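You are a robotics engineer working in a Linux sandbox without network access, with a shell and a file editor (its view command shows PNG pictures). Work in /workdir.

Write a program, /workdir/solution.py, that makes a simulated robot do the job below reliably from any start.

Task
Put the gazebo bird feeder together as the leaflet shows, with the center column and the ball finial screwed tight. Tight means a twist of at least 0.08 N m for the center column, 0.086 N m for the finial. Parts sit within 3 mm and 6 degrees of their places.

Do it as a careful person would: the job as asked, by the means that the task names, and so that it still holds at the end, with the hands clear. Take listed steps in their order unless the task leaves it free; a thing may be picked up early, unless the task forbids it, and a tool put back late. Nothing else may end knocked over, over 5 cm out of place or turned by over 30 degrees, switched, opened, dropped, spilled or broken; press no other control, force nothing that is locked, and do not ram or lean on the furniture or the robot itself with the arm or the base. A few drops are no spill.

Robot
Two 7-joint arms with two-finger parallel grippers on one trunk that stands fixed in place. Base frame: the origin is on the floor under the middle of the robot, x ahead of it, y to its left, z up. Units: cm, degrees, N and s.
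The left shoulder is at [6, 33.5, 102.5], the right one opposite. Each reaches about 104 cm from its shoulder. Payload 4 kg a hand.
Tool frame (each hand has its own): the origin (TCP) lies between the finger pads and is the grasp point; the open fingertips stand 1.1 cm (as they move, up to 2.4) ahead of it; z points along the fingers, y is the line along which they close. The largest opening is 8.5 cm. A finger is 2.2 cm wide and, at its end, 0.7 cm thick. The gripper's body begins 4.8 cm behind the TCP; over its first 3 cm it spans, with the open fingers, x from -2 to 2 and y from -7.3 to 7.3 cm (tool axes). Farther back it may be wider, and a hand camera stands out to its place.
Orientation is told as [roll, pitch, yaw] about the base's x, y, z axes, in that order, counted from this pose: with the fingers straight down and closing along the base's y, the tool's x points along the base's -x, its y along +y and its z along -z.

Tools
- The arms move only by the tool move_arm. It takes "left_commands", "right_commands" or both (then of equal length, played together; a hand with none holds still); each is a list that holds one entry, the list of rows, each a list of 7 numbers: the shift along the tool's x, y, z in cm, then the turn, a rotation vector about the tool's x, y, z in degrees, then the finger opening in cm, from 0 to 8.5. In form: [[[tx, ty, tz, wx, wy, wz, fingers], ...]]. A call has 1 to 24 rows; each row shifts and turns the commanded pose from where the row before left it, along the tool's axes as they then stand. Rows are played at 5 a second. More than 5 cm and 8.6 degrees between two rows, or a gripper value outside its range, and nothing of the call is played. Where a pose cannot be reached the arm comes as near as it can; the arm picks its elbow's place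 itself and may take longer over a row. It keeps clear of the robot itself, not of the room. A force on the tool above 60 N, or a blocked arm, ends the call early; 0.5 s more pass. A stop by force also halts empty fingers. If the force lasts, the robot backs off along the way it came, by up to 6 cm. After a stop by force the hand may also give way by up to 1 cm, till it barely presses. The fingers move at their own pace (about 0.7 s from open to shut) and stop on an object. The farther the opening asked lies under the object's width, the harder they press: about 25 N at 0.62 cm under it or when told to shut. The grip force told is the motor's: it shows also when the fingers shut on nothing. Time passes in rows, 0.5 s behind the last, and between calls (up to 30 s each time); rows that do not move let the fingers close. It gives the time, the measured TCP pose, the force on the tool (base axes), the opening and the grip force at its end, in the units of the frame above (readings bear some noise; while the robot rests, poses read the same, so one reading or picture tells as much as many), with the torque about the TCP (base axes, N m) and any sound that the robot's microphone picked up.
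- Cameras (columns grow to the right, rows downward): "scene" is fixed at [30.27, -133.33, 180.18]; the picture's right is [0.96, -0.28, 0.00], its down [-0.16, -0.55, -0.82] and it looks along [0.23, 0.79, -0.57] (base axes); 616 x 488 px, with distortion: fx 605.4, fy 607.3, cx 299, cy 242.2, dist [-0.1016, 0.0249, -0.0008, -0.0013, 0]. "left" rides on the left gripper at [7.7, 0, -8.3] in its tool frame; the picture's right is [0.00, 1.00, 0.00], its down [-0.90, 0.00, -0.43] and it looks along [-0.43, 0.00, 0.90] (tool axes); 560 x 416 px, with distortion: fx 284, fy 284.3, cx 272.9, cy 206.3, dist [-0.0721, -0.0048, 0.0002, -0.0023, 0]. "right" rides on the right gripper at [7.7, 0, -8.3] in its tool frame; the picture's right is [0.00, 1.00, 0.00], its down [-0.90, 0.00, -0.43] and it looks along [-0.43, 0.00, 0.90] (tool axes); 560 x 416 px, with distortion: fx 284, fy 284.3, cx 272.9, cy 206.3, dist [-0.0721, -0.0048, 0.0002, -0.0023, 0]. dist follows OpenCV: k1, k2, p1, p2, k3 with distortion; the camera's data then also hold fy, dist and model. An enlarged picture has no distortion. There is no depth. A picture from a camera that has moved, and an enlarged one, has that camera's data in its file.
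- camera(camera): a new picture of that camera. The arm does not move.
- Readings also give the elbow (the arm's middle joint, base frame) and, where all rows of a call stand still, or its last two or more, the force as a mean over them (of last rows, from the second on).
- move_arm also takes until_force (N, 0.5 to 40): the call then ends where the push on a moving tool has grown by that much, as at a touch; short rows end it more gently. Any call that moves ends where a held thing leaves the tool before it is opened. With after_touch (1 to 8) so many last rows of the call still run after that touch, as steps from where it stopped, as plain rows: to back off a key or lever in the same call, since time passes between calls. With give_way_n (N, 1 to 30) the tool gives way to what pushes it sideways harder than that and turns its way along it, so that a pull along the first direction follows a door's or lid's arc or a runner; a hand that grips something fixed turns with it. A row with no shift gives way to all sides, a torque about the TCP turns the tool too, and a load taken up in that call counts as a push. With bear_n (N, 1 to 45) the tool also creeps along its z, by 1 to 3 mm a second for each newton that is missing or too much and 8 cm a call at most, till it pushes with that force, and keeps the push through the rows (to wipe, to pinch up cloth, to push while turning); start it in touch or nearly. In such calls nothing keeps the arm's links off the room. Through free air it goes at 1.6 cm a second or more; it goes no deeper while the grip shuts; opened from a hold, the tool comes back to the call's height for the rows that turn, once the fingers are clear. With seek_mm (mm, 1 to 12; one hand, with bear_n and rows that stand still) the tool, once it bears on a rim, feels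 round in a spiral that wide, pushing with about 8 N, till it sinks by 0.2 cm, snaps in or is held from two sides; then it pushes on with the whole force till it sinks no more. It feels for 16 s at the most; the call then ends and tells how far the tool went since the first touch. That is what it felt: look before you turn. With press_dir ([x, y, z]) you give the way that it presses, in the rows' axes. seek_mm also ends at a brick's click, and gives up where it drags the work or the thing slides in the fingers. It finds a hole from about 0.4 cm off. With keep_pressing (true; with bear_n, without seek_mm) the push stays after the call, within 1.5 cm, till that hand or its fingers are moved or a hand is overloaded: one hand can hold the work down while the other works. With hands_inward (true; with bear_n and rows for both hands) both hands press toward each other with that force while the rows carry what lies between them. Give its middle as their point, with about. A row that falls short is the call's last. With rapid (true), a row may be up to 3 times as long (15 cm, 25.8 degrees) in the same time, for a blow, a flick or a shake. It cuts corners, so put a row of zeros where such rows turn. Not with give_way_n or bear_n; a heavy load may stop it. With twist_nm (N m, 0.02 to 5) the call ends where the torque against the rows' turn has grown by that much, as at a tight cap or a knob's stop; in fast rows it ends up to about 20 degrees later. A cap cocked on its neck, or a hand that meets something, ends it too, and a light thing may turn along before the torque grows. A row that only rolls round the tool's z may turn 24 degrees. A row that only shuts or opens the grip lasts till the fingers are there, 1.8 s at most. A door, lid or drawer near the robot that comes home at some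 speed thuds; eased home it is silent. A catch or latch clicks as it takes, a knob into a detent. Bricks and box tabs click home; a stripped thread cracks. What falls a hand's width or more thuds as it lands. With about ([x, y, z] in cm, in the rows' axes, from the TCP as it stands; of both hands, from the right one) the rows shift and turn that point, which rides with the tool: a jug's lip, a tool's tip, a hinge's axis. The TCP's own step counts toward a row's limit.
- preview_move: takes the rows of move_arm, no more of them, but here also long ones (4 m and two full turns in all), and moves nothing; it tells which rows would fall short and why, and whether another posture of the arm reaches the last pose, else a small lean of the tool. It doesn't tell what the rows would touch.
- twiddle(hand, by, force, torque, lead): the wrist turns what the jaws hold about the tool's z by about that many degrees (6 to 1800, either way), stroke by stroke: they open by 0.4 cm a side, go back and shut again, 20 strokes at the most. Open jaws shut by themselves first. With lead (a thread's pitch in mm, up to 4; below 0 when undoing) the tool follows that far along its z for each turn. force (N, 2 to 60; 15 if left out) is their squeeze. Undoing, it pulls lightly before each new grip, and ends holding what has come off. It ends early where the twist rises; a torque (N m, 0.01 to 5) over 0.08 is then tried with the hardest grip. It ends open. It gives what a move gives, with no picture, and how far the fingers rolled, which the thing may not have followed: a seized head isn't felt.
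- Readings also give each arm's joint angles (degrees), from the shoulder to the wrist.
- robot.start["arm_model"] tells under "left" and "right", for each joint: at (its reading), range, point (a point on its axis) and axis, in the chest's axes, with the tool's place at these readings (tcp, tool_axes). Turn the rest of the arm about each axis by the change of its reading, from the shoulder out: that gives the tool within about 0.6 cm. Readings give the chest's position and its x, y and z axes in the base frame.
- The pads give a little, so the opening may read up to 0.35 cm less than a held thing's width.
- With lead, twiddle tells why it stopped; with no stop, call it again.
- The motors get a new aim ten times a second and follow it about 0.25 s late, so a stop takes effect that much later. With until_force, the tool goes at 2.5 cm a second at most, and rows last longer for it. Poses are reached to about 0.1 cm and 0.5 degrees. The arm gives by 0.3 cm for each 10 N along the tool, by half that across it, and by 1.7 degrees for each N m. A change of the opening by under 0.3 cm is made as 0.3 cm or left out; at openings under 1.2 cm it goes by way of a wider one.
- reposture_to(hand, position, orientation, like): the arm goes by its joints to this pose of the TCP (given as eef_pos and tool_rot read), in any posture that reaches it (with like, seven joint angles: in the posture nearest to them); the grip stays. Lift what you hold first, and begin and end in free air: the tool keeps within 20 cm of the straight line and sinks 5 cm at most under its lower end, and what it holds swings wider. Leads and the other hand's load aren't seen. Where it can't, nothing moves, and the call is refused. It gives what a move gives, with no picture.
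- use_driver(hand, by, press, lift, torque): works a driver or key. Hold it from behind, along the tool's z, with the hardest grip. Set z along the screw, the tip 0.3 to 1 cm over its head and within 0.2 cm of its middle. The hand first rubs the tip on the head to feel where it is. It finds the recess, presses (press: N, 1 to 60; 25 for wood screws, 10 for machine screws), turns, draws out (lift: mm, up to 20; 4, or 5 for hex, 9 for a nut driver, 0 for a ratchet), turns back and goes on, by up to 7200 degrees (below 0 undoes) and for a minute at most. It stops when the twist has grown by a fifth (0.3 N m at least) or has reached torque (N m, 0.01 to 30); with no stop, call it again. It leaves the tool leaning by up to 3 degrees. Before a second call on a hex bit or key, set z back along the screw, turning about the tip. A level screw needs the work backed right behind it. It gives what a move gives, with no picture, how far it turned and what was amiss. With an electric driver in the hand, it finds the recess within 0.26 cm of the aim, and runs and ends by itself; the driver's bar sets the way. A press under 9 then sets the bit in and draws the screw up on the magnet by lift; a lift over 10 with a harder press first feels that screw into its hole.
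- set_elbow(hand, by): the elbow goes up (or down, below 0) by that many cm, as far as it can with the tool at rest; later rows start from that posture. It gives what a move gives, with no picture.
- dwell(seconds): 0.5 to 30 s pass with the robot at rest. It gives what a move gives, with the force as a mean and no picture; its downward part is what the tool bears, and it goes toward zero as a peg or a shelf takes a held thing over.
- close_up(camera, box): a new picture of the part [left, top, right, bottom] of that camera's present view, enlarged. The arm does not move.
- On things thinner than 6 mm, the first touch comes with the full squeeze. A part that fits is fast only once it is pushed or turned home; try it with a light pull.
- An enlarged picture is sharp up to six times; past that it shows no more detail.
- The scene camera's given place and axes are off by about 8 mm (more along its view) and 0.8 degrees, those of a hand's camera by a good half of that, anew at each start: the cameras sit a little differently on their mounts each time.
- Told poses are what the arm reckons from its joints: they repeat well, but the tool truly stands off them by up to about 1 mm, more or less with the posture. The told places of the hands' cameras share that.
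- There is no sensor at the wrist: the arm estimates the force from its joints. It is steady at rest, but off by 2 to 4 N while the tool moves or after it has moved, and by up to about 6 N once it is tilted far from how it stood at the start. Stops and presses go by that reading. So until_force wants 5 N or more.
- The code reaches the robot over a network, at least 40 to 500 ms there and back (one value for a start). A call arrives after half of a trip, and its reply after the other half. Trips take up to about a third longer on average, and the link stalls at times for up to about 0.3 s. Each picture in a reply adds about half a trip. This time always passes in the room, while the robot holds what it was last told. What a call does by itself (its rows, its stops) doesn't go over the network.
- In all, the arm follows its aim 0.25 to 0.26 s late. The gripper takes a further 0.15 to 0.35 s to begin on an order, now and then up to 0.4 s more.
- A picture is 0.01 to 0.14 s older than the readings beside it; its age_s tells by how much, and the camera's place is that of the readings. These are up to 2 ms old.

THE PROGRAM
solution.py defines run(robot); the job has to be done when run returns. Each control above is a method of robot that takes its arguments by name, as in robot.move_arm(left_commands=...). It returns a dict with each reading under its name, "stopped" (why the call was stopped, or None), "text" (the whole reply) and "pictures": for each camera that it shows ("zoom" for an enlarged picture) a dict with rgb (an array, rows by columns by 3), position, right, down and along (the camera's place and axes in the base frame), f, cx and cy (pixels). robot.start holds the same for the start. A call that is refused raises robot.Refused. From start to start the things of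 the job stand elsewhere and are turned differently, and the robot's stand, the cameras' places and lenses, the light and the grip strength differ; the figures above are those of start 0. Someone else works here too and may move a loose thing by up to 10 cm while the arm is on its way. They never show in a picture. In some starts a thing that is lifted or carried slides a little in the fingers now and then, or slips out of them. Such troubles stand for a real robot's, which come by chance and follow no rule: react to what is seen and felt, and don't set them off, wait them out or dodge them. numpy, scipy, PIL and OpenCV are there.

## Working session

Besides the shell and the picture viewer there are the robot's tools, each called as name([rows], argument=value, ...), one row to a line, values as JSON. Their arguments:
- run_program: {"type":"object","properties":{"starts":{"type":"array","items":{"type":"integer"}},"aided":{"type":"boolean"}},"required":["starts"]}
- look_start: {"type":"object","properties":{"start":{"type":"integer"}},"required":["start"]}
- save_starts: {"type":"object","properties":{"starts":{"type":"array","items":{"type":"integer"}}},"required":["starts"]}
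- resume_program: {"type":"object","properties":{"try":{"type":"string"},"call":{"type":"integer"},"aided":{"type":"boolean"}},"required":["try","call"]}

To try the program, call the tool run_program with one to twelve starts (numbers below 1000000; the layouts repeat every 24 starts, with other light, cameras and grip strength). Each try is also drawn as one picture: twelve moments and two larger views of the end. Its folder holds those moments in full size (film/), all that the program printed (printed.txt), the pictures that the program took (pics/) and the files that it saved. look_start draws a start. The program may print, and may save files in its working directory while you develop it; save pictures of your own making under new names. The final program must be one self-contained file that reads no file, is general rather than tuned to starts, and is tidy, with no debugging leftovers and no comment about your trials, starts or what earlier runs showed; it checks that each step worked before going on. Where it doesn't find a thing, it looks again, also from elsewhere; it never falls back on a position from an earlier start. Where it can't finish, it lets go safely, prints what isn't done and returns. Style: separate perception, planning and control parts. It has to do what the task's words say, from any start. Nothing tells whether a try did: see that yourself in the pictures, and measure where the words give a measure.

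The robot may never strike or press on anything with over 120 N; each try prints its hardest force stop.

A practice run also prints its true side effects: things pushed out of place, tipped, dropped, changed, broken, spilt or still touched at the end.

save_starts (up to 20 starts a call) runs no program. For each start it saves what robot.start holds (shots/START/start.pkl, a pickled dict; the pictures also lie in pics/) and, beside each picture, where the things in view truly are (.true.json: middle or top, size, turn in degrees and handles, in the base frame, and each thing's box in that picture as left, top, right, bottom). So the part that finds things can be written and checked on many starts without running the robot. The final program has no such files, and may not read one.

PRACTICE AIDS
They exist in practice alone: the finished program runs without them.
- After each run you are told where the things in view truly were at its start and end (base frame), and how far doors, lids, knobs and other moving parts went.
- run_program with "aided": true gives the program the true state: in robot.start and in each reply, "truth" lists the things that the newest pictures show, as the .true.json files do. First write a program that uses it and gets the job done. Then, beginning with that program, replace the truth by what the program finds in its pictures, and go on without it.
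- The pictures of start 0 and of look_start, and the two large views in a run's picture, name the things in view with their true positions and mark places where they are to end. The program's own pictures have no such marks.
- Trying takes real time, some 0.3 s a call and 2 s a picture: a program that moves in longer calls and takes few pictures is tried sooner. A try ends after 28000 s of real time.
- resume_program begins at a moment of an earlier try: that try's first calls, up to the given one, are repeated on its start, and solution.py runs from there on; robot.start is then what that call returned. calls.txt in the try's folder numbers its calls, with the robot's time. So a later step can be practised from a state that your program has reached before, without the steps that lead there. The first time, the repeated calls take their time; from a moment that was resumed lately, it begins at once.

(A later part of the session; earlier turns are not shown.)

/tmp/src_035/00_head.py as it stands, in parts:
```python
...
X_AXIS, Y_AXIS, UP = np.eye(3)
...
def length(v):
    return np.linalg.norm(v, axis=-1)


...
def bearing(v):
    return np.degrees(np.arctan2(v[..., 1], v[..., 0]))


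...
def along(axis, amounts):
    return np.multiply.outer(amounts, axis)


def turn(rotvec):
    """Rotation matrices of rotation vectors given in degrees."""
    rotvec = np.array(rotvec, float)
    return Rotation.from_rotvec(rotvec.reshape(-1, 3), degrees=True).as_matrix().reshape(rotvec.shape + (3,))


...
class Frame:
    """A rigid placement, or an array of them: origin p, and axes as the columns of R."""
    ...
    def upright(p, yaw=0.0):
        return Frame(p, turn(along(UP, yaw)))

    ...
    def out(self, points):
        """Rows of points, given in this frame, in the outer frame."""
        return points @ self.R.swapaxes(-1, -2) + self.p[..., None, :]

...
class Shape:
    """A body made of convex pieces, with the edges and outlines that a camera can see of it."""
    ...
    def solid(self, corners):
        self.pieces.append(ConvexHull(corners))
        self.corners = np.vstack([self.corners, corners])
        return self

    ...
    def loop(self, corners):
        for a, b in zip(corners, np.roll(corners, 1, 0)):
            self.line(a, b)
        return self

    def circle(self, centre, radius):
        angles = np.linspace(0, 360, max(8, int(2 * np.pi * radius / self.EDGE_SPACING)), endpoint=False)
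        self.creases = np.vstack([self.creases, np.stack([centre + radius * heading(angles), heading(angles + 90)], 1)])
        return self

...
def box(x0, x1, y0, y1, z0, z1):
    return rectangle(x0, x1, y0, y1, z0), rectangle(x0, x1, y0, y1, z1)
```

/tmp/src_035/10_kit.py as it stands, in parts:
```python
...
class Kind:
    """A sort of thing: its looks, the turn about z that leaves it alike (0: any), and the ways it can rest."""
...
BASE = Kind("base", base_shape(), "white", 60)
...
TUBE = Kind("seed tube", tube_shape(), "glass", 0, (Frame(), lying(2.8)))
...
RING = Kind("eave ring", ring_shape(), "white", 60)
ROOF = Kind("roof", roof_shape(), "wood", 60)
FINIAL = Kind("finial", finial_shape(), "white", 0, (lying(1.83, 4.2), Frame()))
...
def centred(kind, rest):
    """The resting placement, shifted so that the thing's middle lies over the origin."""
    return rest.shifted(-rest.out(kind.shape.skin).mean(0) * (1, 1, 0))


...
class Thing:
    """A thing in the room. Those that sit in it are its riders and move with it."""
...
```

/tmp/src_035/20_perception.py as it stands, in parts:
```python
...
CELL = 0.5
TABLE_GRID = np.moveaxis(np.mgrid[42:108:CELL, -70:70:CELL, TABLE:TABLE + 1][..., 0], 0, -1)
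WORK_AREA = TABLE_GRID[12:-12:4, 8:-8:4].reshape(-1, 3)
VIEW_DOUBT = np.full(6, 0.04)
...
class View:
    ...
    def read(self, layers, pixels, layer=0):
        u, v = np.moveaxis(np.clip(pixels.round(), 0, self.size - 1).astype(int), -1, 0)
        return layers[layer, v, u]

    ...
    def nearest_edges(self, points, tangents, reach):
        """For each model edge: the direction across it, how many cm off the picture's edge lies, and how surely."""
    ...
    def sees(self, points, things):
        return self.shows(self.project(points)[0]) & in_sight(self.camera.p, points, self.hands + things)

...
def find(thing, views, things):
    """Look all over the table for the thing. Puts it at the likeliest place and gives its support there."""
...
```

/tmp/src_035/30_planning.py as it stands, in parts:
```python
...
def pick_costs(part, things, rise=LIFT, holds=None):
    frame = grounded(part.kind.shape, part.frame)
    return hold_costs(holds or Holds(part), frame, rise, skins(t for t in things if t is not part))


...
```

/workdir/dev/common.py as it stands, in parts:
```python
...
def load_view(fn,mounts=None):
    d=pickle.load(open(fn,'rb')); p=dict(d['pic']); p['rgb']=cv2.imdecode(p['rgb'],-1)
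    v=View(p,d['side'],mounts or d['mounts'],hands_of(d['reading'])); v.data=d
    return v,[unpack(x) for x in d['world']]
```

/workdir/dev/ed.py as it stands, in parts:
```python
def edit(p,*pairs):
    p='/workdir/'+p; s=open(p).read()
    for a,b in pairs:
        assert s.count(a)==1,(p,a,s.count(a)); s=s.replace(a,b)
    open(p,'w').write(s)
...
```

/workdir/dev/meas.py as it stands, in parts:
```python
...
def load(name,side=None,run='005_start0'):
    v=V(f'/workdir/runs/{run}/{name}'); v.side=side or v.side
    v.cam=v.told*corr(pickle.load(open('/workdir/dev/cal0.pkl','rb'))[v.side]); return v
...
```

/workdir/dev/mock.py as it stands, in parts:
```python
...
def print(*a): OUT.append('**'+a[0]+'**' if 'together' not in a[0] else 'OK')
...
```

```bash
cd /workdir
for f in $(grep -l "slipped" runs/*/log.txt); do if ! grep -q -i "DROP" $f; then echo "== $f"; grep -m1 -B1 "MISHAP.*slipped" $f | cut -c1-120; grep -m2 "  fallen" $f | tail -1 | cut -c1-110; fi; done; cat dev/x_drop.py; sed -n 1,250p src/00_head.py | grep -n "def \|^class \|^[A-Z_]* =" 
```

```text
== runs/030_start101/log.txt
90    l 15r [66.68  6.82 78.84] -83/45.4/0.6 F [-1.  1.  1.] Tz 0.06 g 4.63 0 q [ -7  63 -22  76 -40  42 112] t 288.4 st
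!!! MISHAP the base slipped out of the fingers | call 90
  fallen finial [ 55.2  -40.15  75.71] yaw -179.3 lean [  1.4 -57.2] tilt 93 sup 0.85  | call 80
== runs/035_start120/log.txt
249    l 10r [70.98  8.04 99.18] 109/-54.8/-0.1 F [-1.  1. -1.] Tz -0.04 g 4.59 0 q [  5  44   8  76 -70  62 -72] t 579.
!!! MISHAP the seed tube slipped out of the fingers | call 249
  fallen seed tube [64.63 14.33 76.77] yaw -33.1 lean [-31.3 -48. ] tilt 90 sup 0.74 ERR [ 0.11 -0.09 -0.03] y
== runs/039_start76/log.txt
!!! MISHAP it slipped | call 0
  fallen roof [74.63 14.96 74.65] yaw 44.3 lean [1.7 8.1] tilt 8 sup 0.86 ERR [ 0.07  0.02 -0.  ] yaw -0.7 tru
def RESUME(job):
    rng=np.random.default_rng(int(abs(job.arms['left'].tool.p).sum()*1000))
    job.survey(); job.persist(job.make_room)
    todo={17,16,15,12,9,6,3,2,1}; carry=Job.carry; screw=Job.screw
    def dropping(self,arm,place,rise):
        if arm.load and len(self.steps) in todo:
            todo.discard(len(self.steps)); things=[t for t in self.things if t is not arm.load]
            bodies=[(hand_kind(round(arm.width,1)).shape,Frame()),(arm.load.kind.shape,arm.tool.inverse()*arm.load.frame)]
            route=plan_route(arm.side,arm.tool,place.shifted(UP*rise),bodies,things,arm.other.limbs)
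            s=max(0,rng.uniform(-0.25,1 if len(self.steps) not in (16,1) else 0.3))*len(route)
            for c in route[:int(s)]: arm.glide(c)
            if s: arm.glide(between(arm.tool,route[int(s)],np.array([s%1]))[0])
            log('INJECT drop',desc(arm.load),'share %.2f'%(s/len(route)),'| call',DEV['n']); o=arm.opening
            arm.set_fingers(round(arm.grasp.width+0.6,1)); arm.set_fingers(o)
        return carry(self,arm,place,rise)
    Job.carry=dropping; Job.screw=lambda self: screw(self) if len(self.steps)>1 else None
    while job.steps:
        try: job.persist(job.fit_part); log('INJECT ok',len(job.steps))
        except (RuntimeError,Mishap):
            log('INJECT failed',job.step.kind.name); print('FAILED',job.step.kind.name,len(job.steps)); break
    print('done')
import builtins
def print(*a,**k):
    if not (a and str(a[0]).startswith('Looking')): builtins.print(*a,**k)
24:FINGERS_DOWN = np.diag([1.0, -1.0, -1.0])
25:DICE = np.random.default_rng(0)
28:def length(v):
32:def unit(v):
36:def heading(degrees):
42:def bearing(v):
46:def arccos(x):
50:def wrap(angle, period=360.0):
54:def along(axis, amounts):
58:def turn(rotvec):
64:def turn_of(matrix):
68:class Frame:
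71:    def __init__(self, p=(0, 0, 0), R=np.eye(3)):
77:    def upright(p, yaw=0.0):
81:    def step(six):
86:    def join(frames):
90:    def __len__(self):
93:    def __getitem__(self, index):
96:    def __mul__(self, other):
99:    def inverse(self):
102:    def out(self, points):
106:    def into(self, points):
109:    def shifted(self, shift):
112:    def motion(self, six):
117:    def z(self):
121:    def yaw(self):
125:def spin(degrees):
129:def tool_frame(p, azimuth, tilt=0.0, roll=0.0):
134:class Shape:
139:    def __init__(self):
146:    def solid(self, corners):
151:    def line(self, a, b):
157:    def loop(self, corners):
162:    def circle(self, centre, radius):
167:    def prism(self, bottom, top):
172:    def cone(self, r0, z0, r1, z1):
179:    def ball(self, radius, z):
185:    def planes(self):
192:    def skin(self):
203:    def over_faces(self, points):
206:    def distance(self, points):
210:    def hides(self, eye, points, margin):
218:    def outline(self, eyes):
239:def polygon(radius, z, sides=6):
243:def rectangle(x0, x1, y0, y1, z):
247:def box(x0, x1, y0, y1, z0, z1):
```

```bash
cd /workdir && python3 - <<'EOF'
import json,numpy as np,cv2,glob
from PIL import Image
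rows=[]
for s in (12,13,14,15,16,17,18,19):
    d=json.load(open(f'runs/040_start{s}/pics/000_scene.json')); im=np.array(Image.open(f'runs/040_start{s}/pics/000_scene.png').convert('RGB'))
    if s==12: print(d)
    k={a:np.array(b) for a,b in d.items() if a!='model'}
    X,Y=np.mgrid[125:35:-0.4,75:-75:-0.4]; P=np.stack([X,Y,0*X+74],-1)
    R=np.array([k['right'],k['down'],k['along']]); pos=k['position']; pos=pos*100 if abs(pos).max()<5 else pos
    L=(P-pos)@R.T; u=L[...,:2]/L[...,2:]; r2=(u**2).sum(-1,keepdims=True); D=k['dist']
    u=u*(1+D[0]*r2+D[1]*r2**2)*float(k.get('f',k.get('fx')))+[float(k['cx']),float(k['cy'])]
    o=cv2.remap(im,u.astype(np.float32),None,cv2.INTER_LINEAR)
    for x in (48,70,100): o[int((125-x)/.4),::6]=(0,255,255)
    rows.append(o)
Image.fromarray(np.vstack([np.hstack(rows[:4]),np.hstack(rows[4:])])).save('/tmp/v.png')
EOF
```

```text
{'position': [-10.92, -174.55, 209.48], 'right': [0.9124, -0.4094, 0.0], 'down': [-0.2234, -0.4979, -0.838], 'along': [0.343, 0.7646, -0.5457], 'f': 605.4, 'cx': 299.0, 'cy': 242.2, 'fy': 607.3, 'dist': [-0.1016, 0.0249, -0.0008, -0.0013, 0], 'model': 'radial', 'age_s': 0.028}
```

View /tmp/v.png

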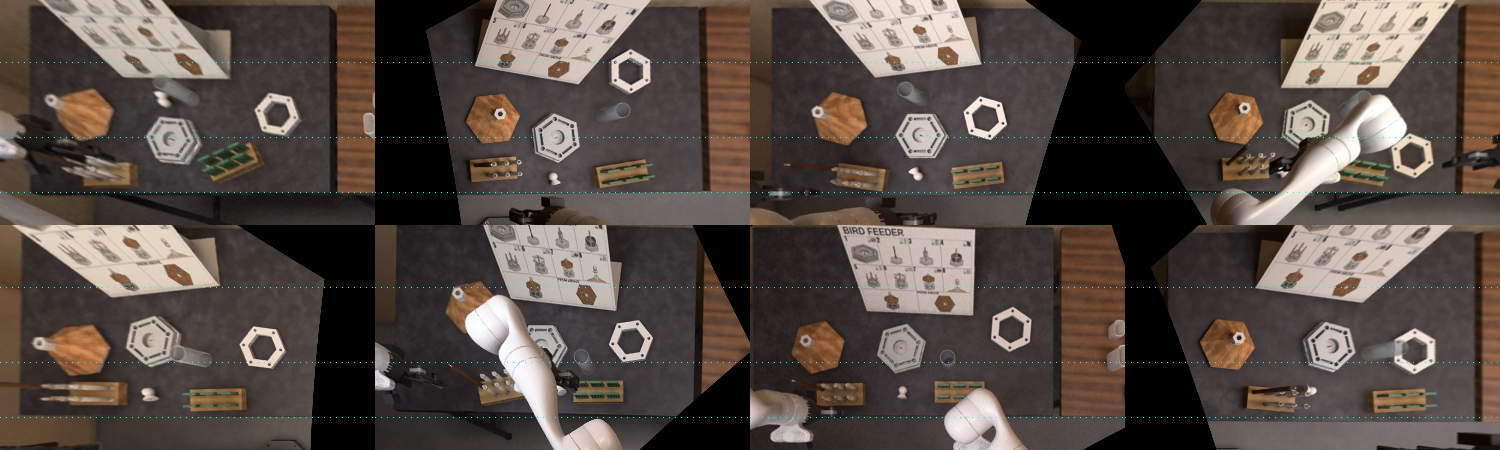

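```bash
cd /workdir && grep -c "" runs/0[2-4]*/printed.txt | wc -l; grep -H "slipped" runs/0{20,21,23,24,27,28,29,30,35,40}_*/printed.txt 2>/dev/null| cut -c1-110; for f in runs/030_start101 runs/035_start120; do grep -B2 "MISHAP.*slipped" $f/log.txt | cut -c1-100; grep "  fallen\|# take " $f/log.txt | head -5| cut -c1-150; done; grep -h "MISHAP.*slipped" -B1 runs/035_*/log.txt | cut -c1-100; sed -n 95,172p src/10_kit.py
```

```text
80
runs/030_start101/printed.txt:Looking again, as the base slipped out of the fingers.
runs/035_start120/printed.txt:Looking again, as the seed tube slipped out of the fingers.
runs/035_start120/printed.txt:Looking again, as the eave ring slipped out of the fingers.
runs/040_start13/printed.txt:Looking again, as the finial slipped out of the fingers.
runs/040_start18/printed.txt:Looking again, as the finial slipped out of the fingers.
89    l 5r [79.33  5.03 77.96] -58/44.9/-0.4 F [-1. -0. -1.] Tz 0.23 g 5.52 32 q [  2  67 -14  64 -4
90    l 15r [66.68  6.82 78.84] -83/45.4/0.6 F [-1.  1.  1.] Tz 0.06 g 4.63 0 q [ -7  63 -22  76 -40
!!! MISHAP the base slipped out of the fingers | call 90
# take right finial [56.08  3.5  75.77] yaw -3.7 lean [ -3.7 -57. ] pick -94/-4.2/0.0 place [ 56.   -43.44  76.52] -90/-4.2/-0.0 cost 5.4 | call 20 re
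# take left base [71.58  5.09 73.92] yaw -0.4 lean [ 0. -0.] pick -60/15.0/-0.0 place [56.11  3.08 77.49] -85/15.0/-0.0 cost 0.0 | call 35 real 226
  fallen finial [ 55.43 -40.13  75.82] yaw 2.0 lean [  2.  -57.1] tilt 94 sup 0.64  | call 62
  fallen finial [ 55.2  -40.15  75.71] yaw -179.3 lean [  1.4 -57.2] tilt 93 sup 0.85  | call 80
# take left base [75.59  0.81 73.92] yaw 2.1 lean [ 0. -0.] pick -58/45.0/0.0 place [66.81  7.03 77.47] -83/45.0/-0.0 cost 0.0 | call 80 real 348
248    l 7r [74.17 13.48 85.56] 117/-54.9/0.3 F [-1. -1. -1.] Tz 0.11 g 5.55 20 q [ -1  56   5  80 -
249    l 10r [70.98  8.04 99.18] 109/-54.8/-0.1 F [-1.  1. -1.] Tz -0.04 g 4.59 0 q [  5  44   8  76
!!! MISHAP the seed tube slipped out of the fingers | call 249
--
734    r 1r [ 78.84 -33.65  76.85] 37/30.5/0.1 F [ 1.  3. -0.] Tz -0.22 g 2.77 21 q [-18  62 -17  68
735    r 7r [ 78.85 -33.6   80.41] 37/30.5/0.1 F [0. 2. 0.] Tz -0.31 g 1.78 0 q [-17  59 -16  68 -15
!!! MISHAP the eave ring slipped out of the fingers | call 735
# take right finial [53.34  0.51 75.82] yaw 41.0 lean [ 37.5 -43.1] pick -49/-19.2/0.0 place [ 55.7  -39.08  77.4 ] 75/75.0/0.0 cost 5.3 | call 36 rea
# take right base [74.73 -1.35 74.04] yaw -3.7 lean [-0.  0.] pick 56/15.0/-0.0 place [65.44  0.   77.6 ] 71/15.0/0.0 cost 0.0 | call 54 real 229
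# take left center column [59.29 27.3  74.65] yaw -98.1 lean [ 0. -0.] pick -53/30.0/0.0 place [70.57 -1.17 93.07] -49/30.0/0.0 cost 0.4 | call 67 rea
# take left seed tube [74.23 13.47 73.93] yaw -2.6 lean [-0. -0.] pick 117/-55.0/-0.0 place [69.83 -1.75 83.22] 103/-55.0/-0.0 cost 0.9 | call 235 rea
  fallen seed tube [64.61 14.32 76.74] yaw -33.5 lean [-31.6 -47.8] tilt 90 sup 0.64 ERR [ 0.06 -0.08 -0.06] yaw 0.0 truetilt 90 | call 278
249    l 10r [70.98  8.04 99.18] 109/-54.8/-0.1 F [-1.  1. -1.] Tz -0.04 g 4.59 0 q [  5  44   8  76
!!! MISHAP the seed tube slipped out of the fingers | call 249
--
735    r 7r [ 78.85 -33.6   80.41] 37/30.5/0.1 F [0. 2. 0.] Tz -0.31 g 1.78 0 q [-17  59 -16  68 -15
!!! MISHAP the eave ring slipped out of the fingers | call 735
def centred(kind, rest):
    """The resting placement, shifted so that the thing's middle lies over the origin."""
    return rest.shifted(-rest.out(kind.shape.skin).mean(0) * (1, 1, 0))


def rest_yaws(kind, rest, step):
    """The turns on the table in which a thing resting so looks different."""
    return np.arange(0, max(kind.period, 1) if rest.z[2] > 0.9 else 360, step)


def headroom(shape, frames):
    return frames.out(shape.corners)[..., 2].min(-1) - TABLE


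def grounded(shape, frame):
    """The placement, put on the table if it is just over or under it."""
    gap = headroom(shape, frame)
    return frame.shifted(UP * -gap * (gap < 0.3))


def fingertip(opening):
    """How far the fingertips stand ahead of the TCP."""
    return np.interp(opening, (0, 3, 5.6, 8.5), (2.4, 2.3, 1.95, 1.1))


@functools.cache
def hand_kind(opening):
    """The gripper with its camera and the wrist, in the tool frame."""
    tip, gap = fingertip(opening), opening / 2
    shape = Shape().cone(4.6, -36, 4.6, -20).cone(4.0, -20, 3.8, -9.7)
    shape.solid(np.vstack([rectangle(-1.6, 1.6, -1.7, 1.7, -4.8), rectangle(-1.6, 1.6, -5, 5, -9.7)]))
    blocks = [(-5.5, -3, -1.7, 1.7, -11.7, -7.8), (6.3, 10.1, -1.7, 1.7, -11.3, -7.8), (3, 7, -1, 1, -12.2, -9.5),
              (3.6, 8.7, -4.7, 4.7, -17, -13.3)]
    linkage = np.array([(1.2, gap, tip - 3.6), (1.2, gap + 1.35, tip - 3.6), (1.4, gap + 3.05, tip - 4.4),
                        (1.5, 6.5 + 0.16 * gap, tip - 9), (1.5, 6, tip - 10.3), (1.95, 0.7 * gap + 1, tip - 5.6),
                        (1.95, 1, -8.5)])
    for side in (1, -1):
        blocks += [(-1.1, 1.1, side * gap, side * (gap + 0.75), tip - 0.6, tip),
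                   (-1.1, 1.1, side * gap, side * (gap + 1.35), tip - 3.6, tip - 0.6)]
        shape.solid(np.vstack([linkage * (1, side, 1), linkage * (-1, side, 1)]))
    for block in blocks:
        shape.solid(np.vstack(box(*block)))
    return Kind("hand", shape, "black", 360)


class Thing:
    """A thing in the room. Those that sit in it are its riders and move with it."""

    def __init__(self, kind, frame):
        self.kind, self.frame = kind, frame
        self.riders = [Thing(content, frame * seat) for content, seat in kind.contents]

    @property
    def family(self):
        return [self] + self.riders

    @property
    def skin(self):
        return self.frame.out(self.kind.shape.skin)

    @property
    def middle(self):
        skin = self.skin
        return (skin.min(0) + skin.max(0)) / 2

    def move(self, motion):
        motion = Frame(motion.p, turn(turn_of(motion.R)))  # keeps rounding errors from building up
        for thing in self.family:
            thing.frame = motion * thing.frame

    def move_to(self, frame):
        self.move(frame * self.frame.inverse())


def families(things):
    return [member for thing in things for member in thing.family]
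```

```bash
cd /workdir && sed -n 134,250p src/00_head.py; sed -n 1,94p src/10_kit.py; python3 - <<'EOF'
exec(open('/workdir/dev/common.py').read())
ims=[]
for s in (13,18):
    fs=sorted(glob.glob(f'runs/041_start{s}/v*.pkl'))[:6]
    ims.append([cv2.resize(load_view(f)[0].rgb.clip(0,255).astype(np.uint8),(400,264)) for f in fs])
Image.fromarray(np.vstack([np.hstack(r[i:i+3]) for r in ims for i in (0,3)])).save('/tmp/v.png')
EOF
```

```text
class Shape:
    """A body made of convex pieces, with the edges and outlines that a camera can see of it."""

    EDGE_SPACING = 0.5

    def __init__(self):
        self.pieces = []
        self.corners = np.zeros((0, 3))
        self.creases = np.zeros((0, 2, 3))
        self.rounds = np.zeros((0, 3))
        self.balls = []

    def solid(self, corners):
        self.pieces.append(ConvexHull(corners))
        self.corners = np.vstack([self.corners, corners])
        return self

    def line(self, a, b):
        count = max(1, int(length(b - a) / self.EDGE_SPACING))
        points = a + along(b - a, (np.arange(count) + 0.5) / count)
        self.creases = np.vstack([self.creases, [(p, unit(b - a)) for p in points]])
        return self

    def loop(self, corners):
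        for a, b in zip(corners, np.roll(corners, 1, 0)):
            self.line(a, b)
        return self

    def circle(self, centre, radius):
        angles = np.linspace(0, 360, max(8, int(2 * np.pi * radius / self.EDGE_SPACING)), endpoint=False)
        self.creases = np.vstack([self.creases, np.stack([centre + radius * heading(angles), heading(angles + 90)], 1)])
        return self

    def prism(self, bottom, top):
        for a, b in zip(bottom, top):
            self.line(a, b)
        return self.loop(bottom).loop(top).solid(np.vstack([bottom, top]))

    def cone(self, r0, z0, r1, z1):
        count = max(2, int((z1 - z0) / self.EDGE_SPACING * 1.5))
        t = (np.arange(count) + 0.5) / count
        rounds = np.stack([r0 + (r1 - r0) * t, z0 + (z1 - z0) * t, np.full(count, (r1 - r0) / (z1 - z0))], 1)
        self.rounds = np.vstack([self.rounds, rounds])
        return self.solid(np.vstack([polygon(r0, z0, 12), polygon(r1, z1, 12)]))

    def ball(self, radius, z):
        self.balls.append((radius, z))
        latitudes = np.radians([-67, -22, 22, 67])
        return self.solid(np.vstack([polygon(radius * np.cos(a), z + radius * np.sin(a), 8) for a in latitudes]))

    def planes(self):
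        """The pieces' face equations as one array: face, piece, coefficient."""
        faces = [np.unique(piece.equations.round(4), axis=0) for piece in self.pieces]
        most = max(map(len, faces))
        return np.stack([np.resize(f, (most, 4)) for f in faces], 1).astype(np.float32)

    def skin(self):
        """Points all over the surface, about 1 cm apart."""
        points = [self.corners, self.creases[:, 0]]
        for piece in self.pieces:
            for triangle in piece.points[piece.simplices]:
                n = int(length(triangle - np.roll(triangle, 1, 0)).max() / 0.7) + 1
                shares = [(i, j, n - i - j) for i in range(n + 1) for j in range(n + 1 - i)]
                points.append(np.array(shares) / n @ triangle)
        points = np.vstack(points)
        return points[np.unique((points / 0.9).round(), axis=0, return_index=True)[1]]

    def over_faces(self, points):
        return self.planes[..., :3] @ points.reshape(-1, 3).T.astype(np.float32) + self.planes[..., 3:]

    def distance(self, points):
        """How far the points lie outside, at least; below 0 inside."""
        return self.over_faces(points).max(0).min(0).reshape(points.shape[:-1])

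    def hides(self, eye, points, margin):
        """Whether the body, grown by the margin, lies between the eye and each point."""
        a, b = self.over_faces(points) - margin, self.over_faces(eye) - margin
        crossing = a / np.where(a == b, 1e-9, a - b)
        enter = np.where(a > 0, np.where(b > 0, 2, crossing), 0).max(0)
        leave = np.where(b > 0, crossing, 1).min(0)
        return (enter < np.minimum(leave, 1)).any(0)

    def outline(self, eyes):
        """Points and directions of the edges, and of the round parts' outlines as each of the eyes sees them."""
        eyes = eyes.reshape(-1, 1, 3)
        points, tangents = ([np.broadcast_to(c, (len(eyes),) + c.shape)] for c in self.creases.swapaxes(0, 1))
        r, z, slope = self.rounds.T
        grazing = (r + slope * (eyes[..., 2] - z)) / np.maximum(length(eyes[..., :2]), 1e-6)
        for side in (1, -1):
            outward = heading(bearing(eyes) + side * arccos(grazing))
            points.append(outward * np.where(abs(grazing) < 1, r, 0)[..., None] + along(UP, z))
            tangents.append(unit(outward * slope[:, None] + UP))
        for radius, height in self.balls:
            sight = eyes - UP * height
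            u = unit(np.cross(sight, (0.6, 0.64, 0.48)))
            ring = heading(np.arange(0, 360, 12.0))
            outward = ring[:, :1] * u + ring[:, 1:2] * np.cross(unit(sight), u)
            near = (radius / length(sight))[..., None]
            points.append(UP * height + radius * (near * unit(sight) + np.sqrt(1 - near ** 2) * outward))
            tangents.append(np.cross(unit(sight), outward))
        return np.concatenate(points, 1), np.concatenate(tangents, 1)


def polygon(radius, z, sides=6):
    return radius * heading(np.arange(sides) * 360 / sides) + UP * z


def rectangle(x0, x1, y0, y1, z):
    return np.array([(x0, y0, z), (x1, y0, z), (x1, y1, z), (x0, y1, z)], float)


def box(x0, x1, y0, y1, z0, z1):
    return rectangle(x0, x1, y0, y1, z0), rectangle(x0, x1, y0, y1, z1)


# ======================================================================================================
# The kit's shapes. A part's origin is the middle of its foot; a hexagon has a corner on its x axis.
# ======================================================================================================

TABLE = 74.0
SIX_WAYS = np.arange(0.0, 360.0, 60.0)
FLOOR = 1.2
POST_SEATS = Frame(polygon(7.2, FLOOR))
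RAILING_SEATS = Frame.upright(6.235 * heading(SIX_WAYS + 30) + UP * FLOOR, SIX_WAYS + 120)


def base_shape():
    shape = Shape().prism(polygon(10, 0), polygon(10, FLOOR)).prism(polygon(9.4, FLOOR), polygon(9.4, 2.6))
    for hole, slot in zip(polygon(7.2, 2.6), RAILING_SEATS):
        shape.circle(hole, 0.85).loop(slot.out(rectangle(-2.36, 2.36, -0.51, 0.51, 2.6 - FLOOR)))
    return shape.circle(UP * 2.6, 2.89)


def column_shape():
    shape = Shape().cone(0.8, 0, 0.8, 18.8).cone(0.8, 18.8, 0.5, 19.3).cone(0.3, 19.3, 0.3, 20.7)
    for z, radius in ((0, 0.8), (18.8, 0.8), (19.3, 0.5), (19.3, 0.3), (20.75, 0.23)):
        shape.circle(UP * z, radius)
    return shape


def tube_shape():
    return Shape().cone(2.8, 0, 2.8, 9.6).circle(UP * 0, 2.8).circle(UP * 9.6, 2.8).circle(UP * 9.6, 2.5)


def railing_shape():
    shape = Shape().prism(*box(-2.3, 2.3, -0.45, 0.45, 0, 5.4))
    for x, y in itertools.product((-1.7, -1.3, -0.7, -0.3, 0.3, 0.7, 1.3, 1.7), (-0.45, 0.45)):
        shape.line(np.array([x, y, 2.05]), np.array([x, y, 4.7]))
    return shape


def post_shape():
    shape = Shape().cone(0.8, 0, 0.8, 9.6).cone(0.45, 9.6, 0.45, 10.3).cone(0.45, 10.3, 0.2, 10.8)
    return shape.circle(UP * 0, 0.8).circle(UP * 9.6, 0.8)


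def ring_shape():
    shape = Shape()
    rims = np.array([polygon(radius, z) for radius in (8.8, 5.6) for z in (0, 1.4)])
    for rim in rims:
        shape.loop(rim)
    for i, hole in enumerate(polygon(7.2, 1.4)):
        shape.solid(rims[:, [i - 1, i]].reshape(-1, 3)).circle(hole, 0.59)
    return shape


def roof_shape():
    shape = Shape().prism(polygon(10.8, 1.1), polygon(2.2, 7.4)).prism(polygon(2.2, 7.4), polygon(2.2, 9.4))
    shape.solid(np.vstack([polygon(10.7, 0.8), polygon(10.7, 1.1)]))
    shape.solid(np.vstack([polygon(5.5, 0), polygon(5.5, 0.8)]))
    return shape.loop(polygon(1.0, 9.4))


def finial_shape():
    shape = Shape().cone(1.8, 0, 1.8, 0.4).cone(1.8, 0.4, 1.05, 1.35).cone(1.05, 1.35, 1.05, 1.8).ball(1.6, 3.1)
    return shape.circle(UP * 0, 1.8).circle(UP * 0.4, 1.8)


def lying(height, dip=0.0):
    """Placement over the table of a part on its side, with its top end dipping by that angle."""
    return Frame(UP * height, turn(X_AXIS * (90 + dip)))


@dataclass(eq=False)
class Kind:
    """A sort of thing: its looks, the turn about z that leaves it alike (0: any), and the ways it can rest."""
    name: str
    shape: Shape
    colour: str
    period: float
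    rests: tuple = (Frame(),)
    contents: tuple = ()


BASE = Kind("base", base_shape(), "white", 60)
COLUMN = Kind("center column", column_shape(), "brown", 0, (lying(0.8), Frame()))
TUBE = Kind("seed tube", tube_shape(), "glass", 0, (Frame(), lying(2.8)))
RAILING_ON_END = Frame((-2.7, 0, 2.3), turn(Y_AXIS * 90))
RAILING = Kind("railing", railing_shape(), "green", 180, (lying(0.45), Frame(), RAILING_ON_END))
POST = Kind("post", post_shape(), "white", 0, (lying(0.8), Frame()))
RING = Kind("eave ring", ring_shape(), "white", 60)
ROOF = Kind("roof", roof_shape(), "wood", 60)
FINIAL = Kind("finial", finial_shape(), "white", 0, (lying(1.83, 4.2), Frame()))
RAILING_RACK = Kind("railing rack", Shape().prism(*box(-9.7, 9.7, -4.1, 4.1, 0, 2.35)), "wood", 180, contents=tuple(
    (RAILING, Frame((x, y, 0.6))) for x in (-6.2, 0, 6.2) for y in (-2.2, 2.2)))
POST_RACK = Kind("post rack", Shape().prism(*box(-11.2, 6.85, -4.3, 4.3, 0, 2.3)), "wood", 360, contents=(
    (COLUMN, Frame((-8.95, 2.1, 0.6))), *((POST, Frame((x, y, 0.6))) for x in (-4.4, 0, 4.4) for y in (-2.1, 2.1))))
```

View /tmp/v.png

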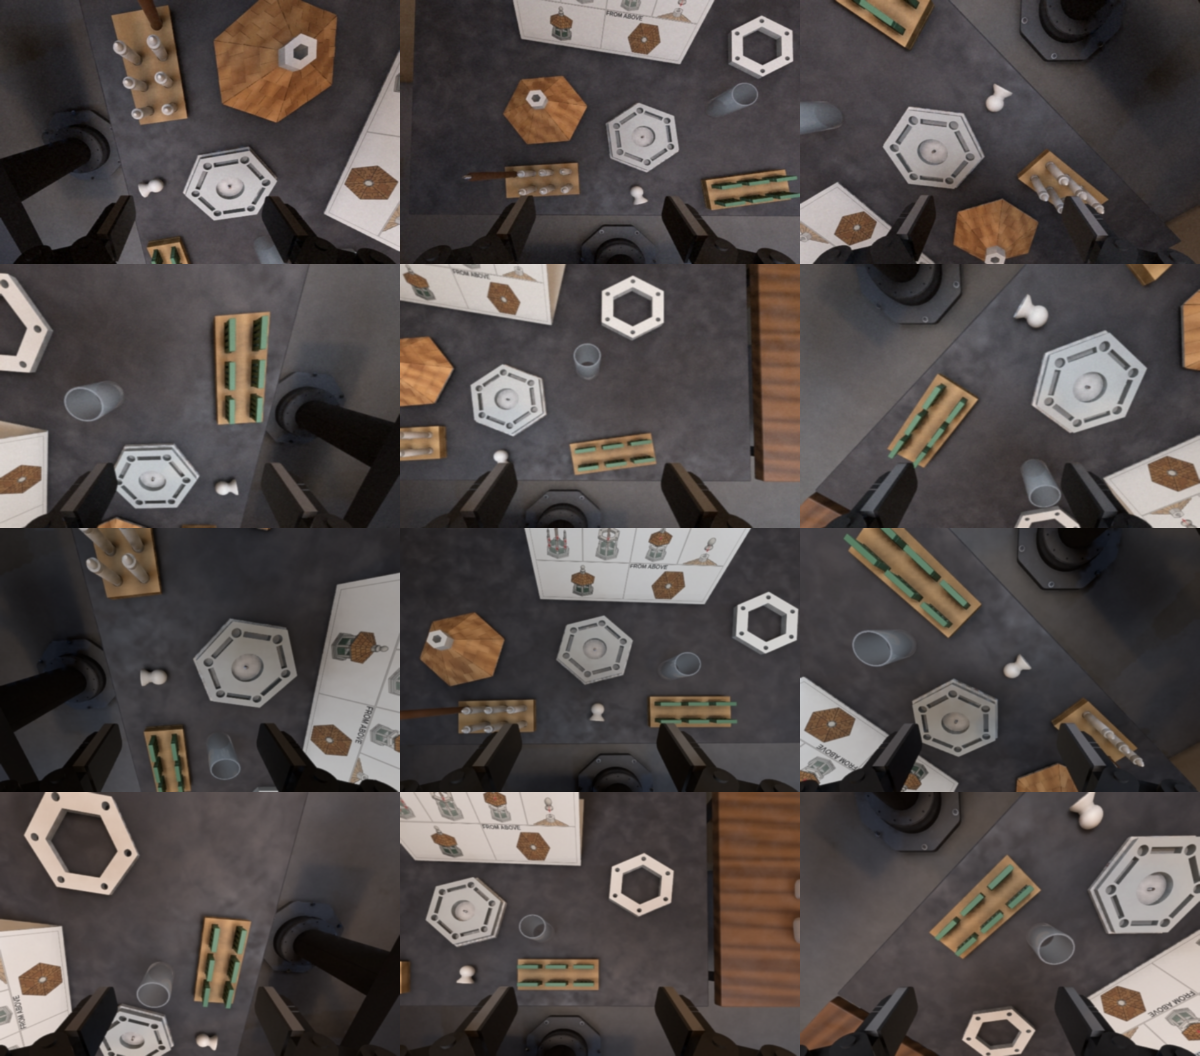

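```bash
cd /workdir; cat > /tmp/leaf.py <<'EOF'
exec(open('/workdir/dev/common.py').read())
import json
from scipy.optimize import minimize
def hit(v,u):
    u=np.array(u)*v.size[0]/400; d=v.camera.R@np.r_[(u-v.centre)/v.focal,1]; return v.camera.p+d*(74-v.camera.p[2])/d[2]
for s,(a,b) in ((13,((120,39),(282,63))),(18,((139,71),(305,76)))):
    fs=sorted(glob.glob(f'runs/041_start{s}/v*.pkl')); m=load_view(fs[6])[0].mounts
    V=[load_view(f,m)[0] for f in fs[:6]]
    A,B=hit(V[1],a),hit(V[1],b); print(A,B,length(A-B))
    def model(q):
        f=Frame.upright((q[0],q[1],74),q[2]); w=q[3]; up=np.array([np.cos(np.radians(q[4])),0,np.sin(np.radians(q[4]))])
        t=np.arange(.5,20,.5); e=np.linspace(-w+.5,w-.5,80)
        P=np.vstack([along(Y_AXIS,e),Y_AXIS*w+along(up,t),-Y_AXIS*w+along(up,t)])+UP*q[5]; T=np.vstack([[Y_AXIS]*80,[up]*2*len(t)])
        return f.out(P),T@f.R.T,f,up
    q=np.r_[(A+B)[:2]/2,bearing(A-B)-90,length(A-B)/2,65,0.1]
    for reach in (2,1.5,1,1,.6,.4,.3,.2,.2):
        P,T,_,_=model(q); J=np.stack([(model(q+1e-3*e)[0]-P)/1e-3 for e in np.eye(6)],-1); rows=[];rhs=[]
        for v in V:
            k=v.sees(P,[])
            if k.any():
                n,o,st,no=v.nearest_edges(P[k],T[k],reach); w=np.sqrt(st)/(1+(o/reach)**2); rows.append(np.einsum('ni,nij->nj',n,J[k])*w[:,None]); rhs.append(o*w)
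        q=q+np.linalg.lstsq(np.vstack(rows+[np.diag([0,0,0,0,0,3])]),np.concatenate(rhs+[np.zeros(6)]),rcond=None)[0]
    print(q)
    d=json.load(open(f'runs/041_start{s}/pics/000_scene.json')); im=np.array(Image.open(f'runs/041_start{s}/pics/000_scene.png').convert('RGB').resize((1232,976)))
    _,_,f,up=model(q); R=np.array([d['right'],d['down'],d['along']])
    def px(P):
        L=(P-d['position'])@R.T; u=L[...,:2]/L[...,2:]; r2=(u**2).sum(-1,keepdims=True); D=d['dist']; return 2*(u*(1+D[0]*r2+D[1]*r2**2)*d['f']+[d['cx'],d['cy']])
    for sg in (1,-1):
        for t in range(0,45,5):
            for P in (up*t,X_AXIS*t*(t<31)):
                u=px(f.out(Y_AXIS*sg*q[3]+P)).ravel().astype(int); cv2.circle(im,tuple(map(int,u)),2,(255,0,0),-1); cv2.putText(im,str(t),tuple(map(int,u)),0,.4,(0,255,255))
    c=px(f.out(up*17)).ravel().astype(int); Image.fromarray(im).crop((c[0]-280,c[1]-280,c[0]+280,c[1]+280)).save(f'/tmp/l{s}.png')
Image.fromarray(np.hstack([np.array(Image.open(f'/tmp/l{s}.png')) for s in (13,18)])).save('/tmp/v.png')
EOF
python3 /tmp/leaf.py
```

```text
[100.77  35.67  74.  ] [94.17 -6.86 74.  ] 43.03723339517361
[ 95.44  14.58 -10.58  21.08  58.4    0.52]
[91.8  28.74 74.  ] [ 90.46 -14.1   74.  ] 42.860282723653924
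[89.2   7.33 -2.03 21.1  59.88  1.11]
```

View /tmp/v.png

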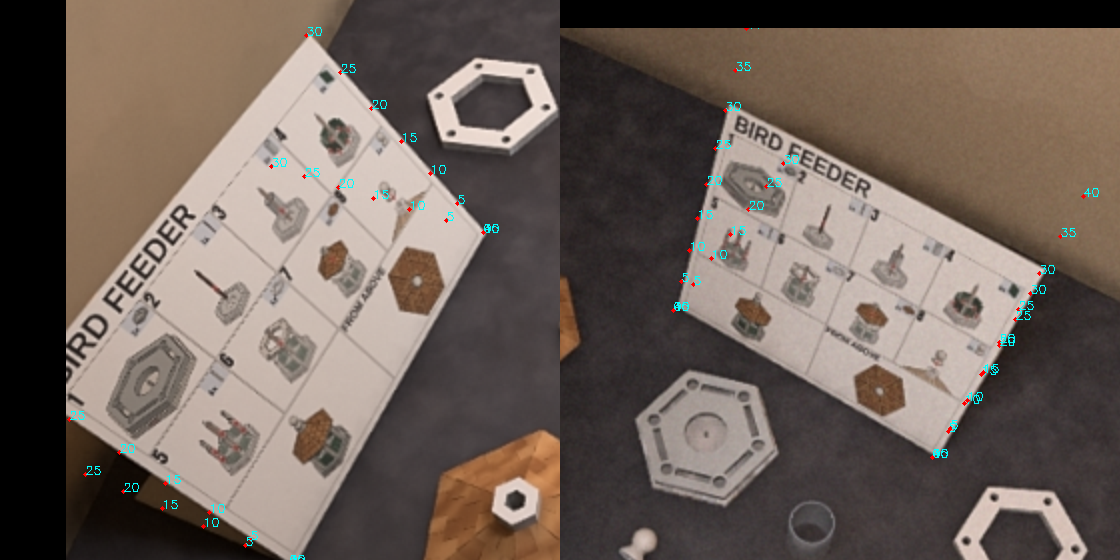

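```bash
cd /workdir && cat dev/ed.py && python3 - <<'EOF'
exec(open('dev/ed.py').read())
edit('src/10_kit.py',('''def lying(height''','''def leaflet_shape():
    """A board that stands on its long edge and leans back."""
    sheet = Frame(R=turn(Y_AXIS * -60)).out(np.vstack(box(0.2, 29.9, -21.05, 21.05, 0, -0.1)))
    return Shape().loop(sheet[:4]).solid(sheet)


def lying(height'''),
('''RAILING_RACK = Kind''','''LEAFLET = Kind("leaflet", leaflet_shape(), "white", 360)
RAILING_RACK = Kind'''))
edit('src/20_perception.py',('np.mgrid[42:108:CELL','np.mgrid[42:118:CELL'),('TABLE_GRID[12:-12:4, 8:-8:4]','TABLE_GRID[12:-32:4, 8:-8:4]'))
EOF
cat > dev/t_leaf.py <<'EOF'
exec(open('/workdir/dev/common.py').read())
print(len(LEAFLET.shape.skin),len(BASE.shape.skin),len(ROOF.shape.skin)) if sys.argv[1]=='0' else 0
ds=[d for d in sorted(glob.glob('/workdir/runs/0[2-4]*')) if os.path.basename(d)[:3] in ('023','024','027','030','035','041') and len(glob.glob(d+'/v*.pkl'))>7]
for d in ds[int(sys.argv[1])::int(sys.argv[2])]:
    fs=sorted(glob.glob(d+'/v*.pkl')); m=load_view(fs[6])[0].mounts
    V=[load_view(f,m)[0] for f in fs[:6]]; t=Thing(LEAFLET,Frame()); t0=time.time()
    s=find(t,V,[]); print(d[-12:],t.frame.p[:2].round(1),round(float(t.frame.yaw),1),'%.2f %.0fs'%(s,time.time()-t0),flush=True)
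EOF
nproc; for i in 0 1 2 3; do python3 dev/t_leaf.py $i 4 > /tmp/o$i.txt 2>&1 & done; wait; cat /tmp/o[0-3].txt | sort
```

```text
def edit(p,*pairs):
    p='/workdir/'+p; s=open(p).read()
    for a,b in pairs:
        assert s.count(a)==1,(p,a,s.count(a)); s=s.replace(a,b)
    open(p,'w').write(s)
def cut(f,a,b,new):
    s=open(f).read(); i=s.index(a); j=s.index(b,i); open(f,'w').write(s[:i]+new+s[j:])
2
/023_start48 [96.1 -6.8] -173.8 0.57 4s
/023_start49 [93.1  1.5] -176.5 0.64 4s
/023_start50 [94.1 -6.2] -175.7 0.58 3s
/023_start51 [94.3 -7.5] 172.9 0.64 4s
/023_start52 [97.1  5.7] -172.0 0.72 4s
/023_start53 [95.1 -4.5] -171.2 0.56 3s
/023_start54 [97.2  9.4] 172.1 0.60 4s
/023_start55 [96.8 -6.2] -167.1 0.60 4s
/030_start97 [93.2  1. ] -176.8 0.67 4s
/030_start99 [94.1 -8.3] 172.9 0.61 3s
/041_start13 [95.6 13.4] 169.3 0.51 2s
/041_start18 [88.9  6.4] 177.9 0.60 2s
030_start101 [95.4 -5. ] -170.8 0.54 3s
030_start103 [96.2 -4. ] -167.0 0.58 4s
030_start104 [87.6  7.2] -179.5 0.57 4s
030_start105 [ 95.8 -10.1] -179.7 0.55 3s
030_start106 [93.3  5.3] -176.8 0.65 4s
030_start107 [96.4 -3.1] 172.1 0.68 3s
035_start103 [96.2 -4. ] -167.1 0.58 4s
035_start120 [96.5 -8.1] -173.5 0.57 3s
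035_start122 [94.1 -3.4] -175.6 0.58 4s
035_start124 [96.7  6.6] -172.1 0.69 3s
035_start126 [97.2  8.6] 172.2 0.59 3s
035_start127 [96.3 -5.2] -167.2 0.56 3s
035_start129 [96.  -9.6] -179.8 0.56 3s
035_start130 [93.3  5.9] -176.8 0.62 3s
2117 1119 1047
```

```bash
cd /workdir && python3 - <<'EOF'
exec(open('dev/ed.py').read())
edit('src/10_kit.py',('''    """The turns on the table in which a thing resting so looks different."""
''','''    """The turns on the table in which a thing resting so looks different. The leaflet faces its reader."""
    if kind is LEAFLET:
        return np.arange(-45, 46, step)
'''))
EOF
for i in 0 1; do python3 dev/t_leaf.py $i 2 > /tmp/o$i.txt 2>&1 & done; wait; cat /tmp/o[0-1].txt | sort | paste - -
cat > dev/t_reach.py <<'EOF'
exec(open('/workdir/dev/common.py').read())
# share of yaws for which a lone part can be picked, by distance ahead
for kind in (RING,ROOF,TUBE,FINIAL,BASE):
    print(kind.name)
    for y in (-60,-33,-15,0):
        row=[]
        for x in range(84,106,2):
            yaws=np.arange(0,kind.period or (360 if kind is FINIAL else 1),30 if kind is FINIAL else 10)
            c=[pick_costs(Thing(kind,Frame.upright((x,y,74),a)*centred(kind,kind.rests[0])),[]).min() for a in yaws]
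            row.append('%3d%%'%(100*np.isfinite(c).mean()))
        print('%4d'%y,*row)
print('    ',*['%4d'%x for x in range(84,106,2)])
EOF
python3 dev/t_reach.py
```

```text
/023_start48 [ 71.2 -13.3] 3.5 0.13 2s	/023_start49 [92.9  0.6] 3.5 0.99 2s
/023_start50 [93.7 -6.2] 4.3 0.99 2s	/023_start51 [93.9 -7.4] -7.1 0.98 2s
/023_start52 [69.1  8.4] -47.8 0.12 2s	/023_start53 [78.7 -7.1] 55.3 0.11 2s
/023_start54 [96.5  6.2] -7.9 0.78 2s	/023_start55 [96.5 -5.8] 12.9 0.98 2s
/030_start97 [92.9  0.6] 3.2 0.99 2s	/030_start99 [93.8 -7.6] -7.1 0.97 2s
/041_start13 [82.3 15.2] -22.1 0.11 2s	/041_start18 [84.5  5.2] 13.6 0.20 2s
030_start101 [95.3 -6.3] 9.2 0.99 1s	030_start103 [95.6 -2.2] 12.9 0.72 2s
030_start104 [73.9 -2.9] 50.0 0.11 2s	030_start105 [73.9 -1.2] -31.8 0.13 2s
030_start106 [75.5 -3.3] 48.0 0.07 2s	030_start107 [ 76.3 -10. ] 34.7 0.17 2s
035_start103 [96.4 -5.8] 12.9 0.99 2s	035_start120 [96.4 -8.6] 6.5 0.84 2s
035_start122 [93.9 -6.1] 4.4 0.99 2s	035_start124 [96.5  5.9] 7.9 0.99 2s
035_start126 [96.9  9.2] -7.8 0.98 2s	035_start127 [96.2 -6. ] 12.8 0.99 2s
035_start129 [ 77.9 -17.2] 28.4 0.16 2s	035_start130 [79.3 -2.4] 55.3 0.10 2s
2117 1119 1047	
eave ring
 -60 100% 100% 100% 100%  66%  83%  66%  66%   0%   0%   0%
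 -33 100% 100% 100% 100% 100% 100%  83%  83%  83%  33%   0%
 -15 100% 100% 100% 100% 100%  83%  83%  83%  66%   0%   0%
   0 100% 100% 100% 100% 100% 100% 100%   0%   0%   0%   0%
roof
 -60 100% 100% 100%  66%  83% 100%  83%  50%  33%   0%   0%
 -33 100% 100% 100% 100% 100%  50%  83% 100% 100%  33%   0%
 -15 100% 100% 100% 100%  66%  83% 100% 100%  33%  16%   0%
   0 100% 100%  83% 100% 100% 100%  50%  16%   0%   0%   0%
seed tube
 -60 100% 100% 100% 100% 100% 100% 100% 100% 100%   0%   0%
 -33 100% 100% 100% 100% 100% 100% 100% 100% 100% 100% 100%
 -15 100% 100% 100% 100% 100% 100% 100% 100% 100% 100%   0%
   0 100% 100% 100% 100% 100% 100% 100% 100%   0%   0%   0%
finial
 -60  50%  33%  25%  25%  16%   8%   8%  16%   0%   0%   0%
 -33  66%  66%  50%  33%  25%  25%  25%  16%   0%   0%   0%
 -15  66%  50%  33%  33%  25%  16%   8%   8%   0%   0%   0%
   0  41%  41%  41%  25%   8%   8%   0%   0%   0%   0%   0%
base
 -60 100% 100% 100%  83%  66%  83%  83%   0%   0%   0%   0%
 -33 100% 100% 100% 100% 100%  83%  83%  83%  50%   0%   0%
 -15 100% 100% 100% 100% 100%  66%  83%  50%  16%   0%   0%
   0 100% 100% 100%  83% 100%  83%   0%   0%   0%   0%   0%
       84   86   88   90   92   94   96   98  100  102  104
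```

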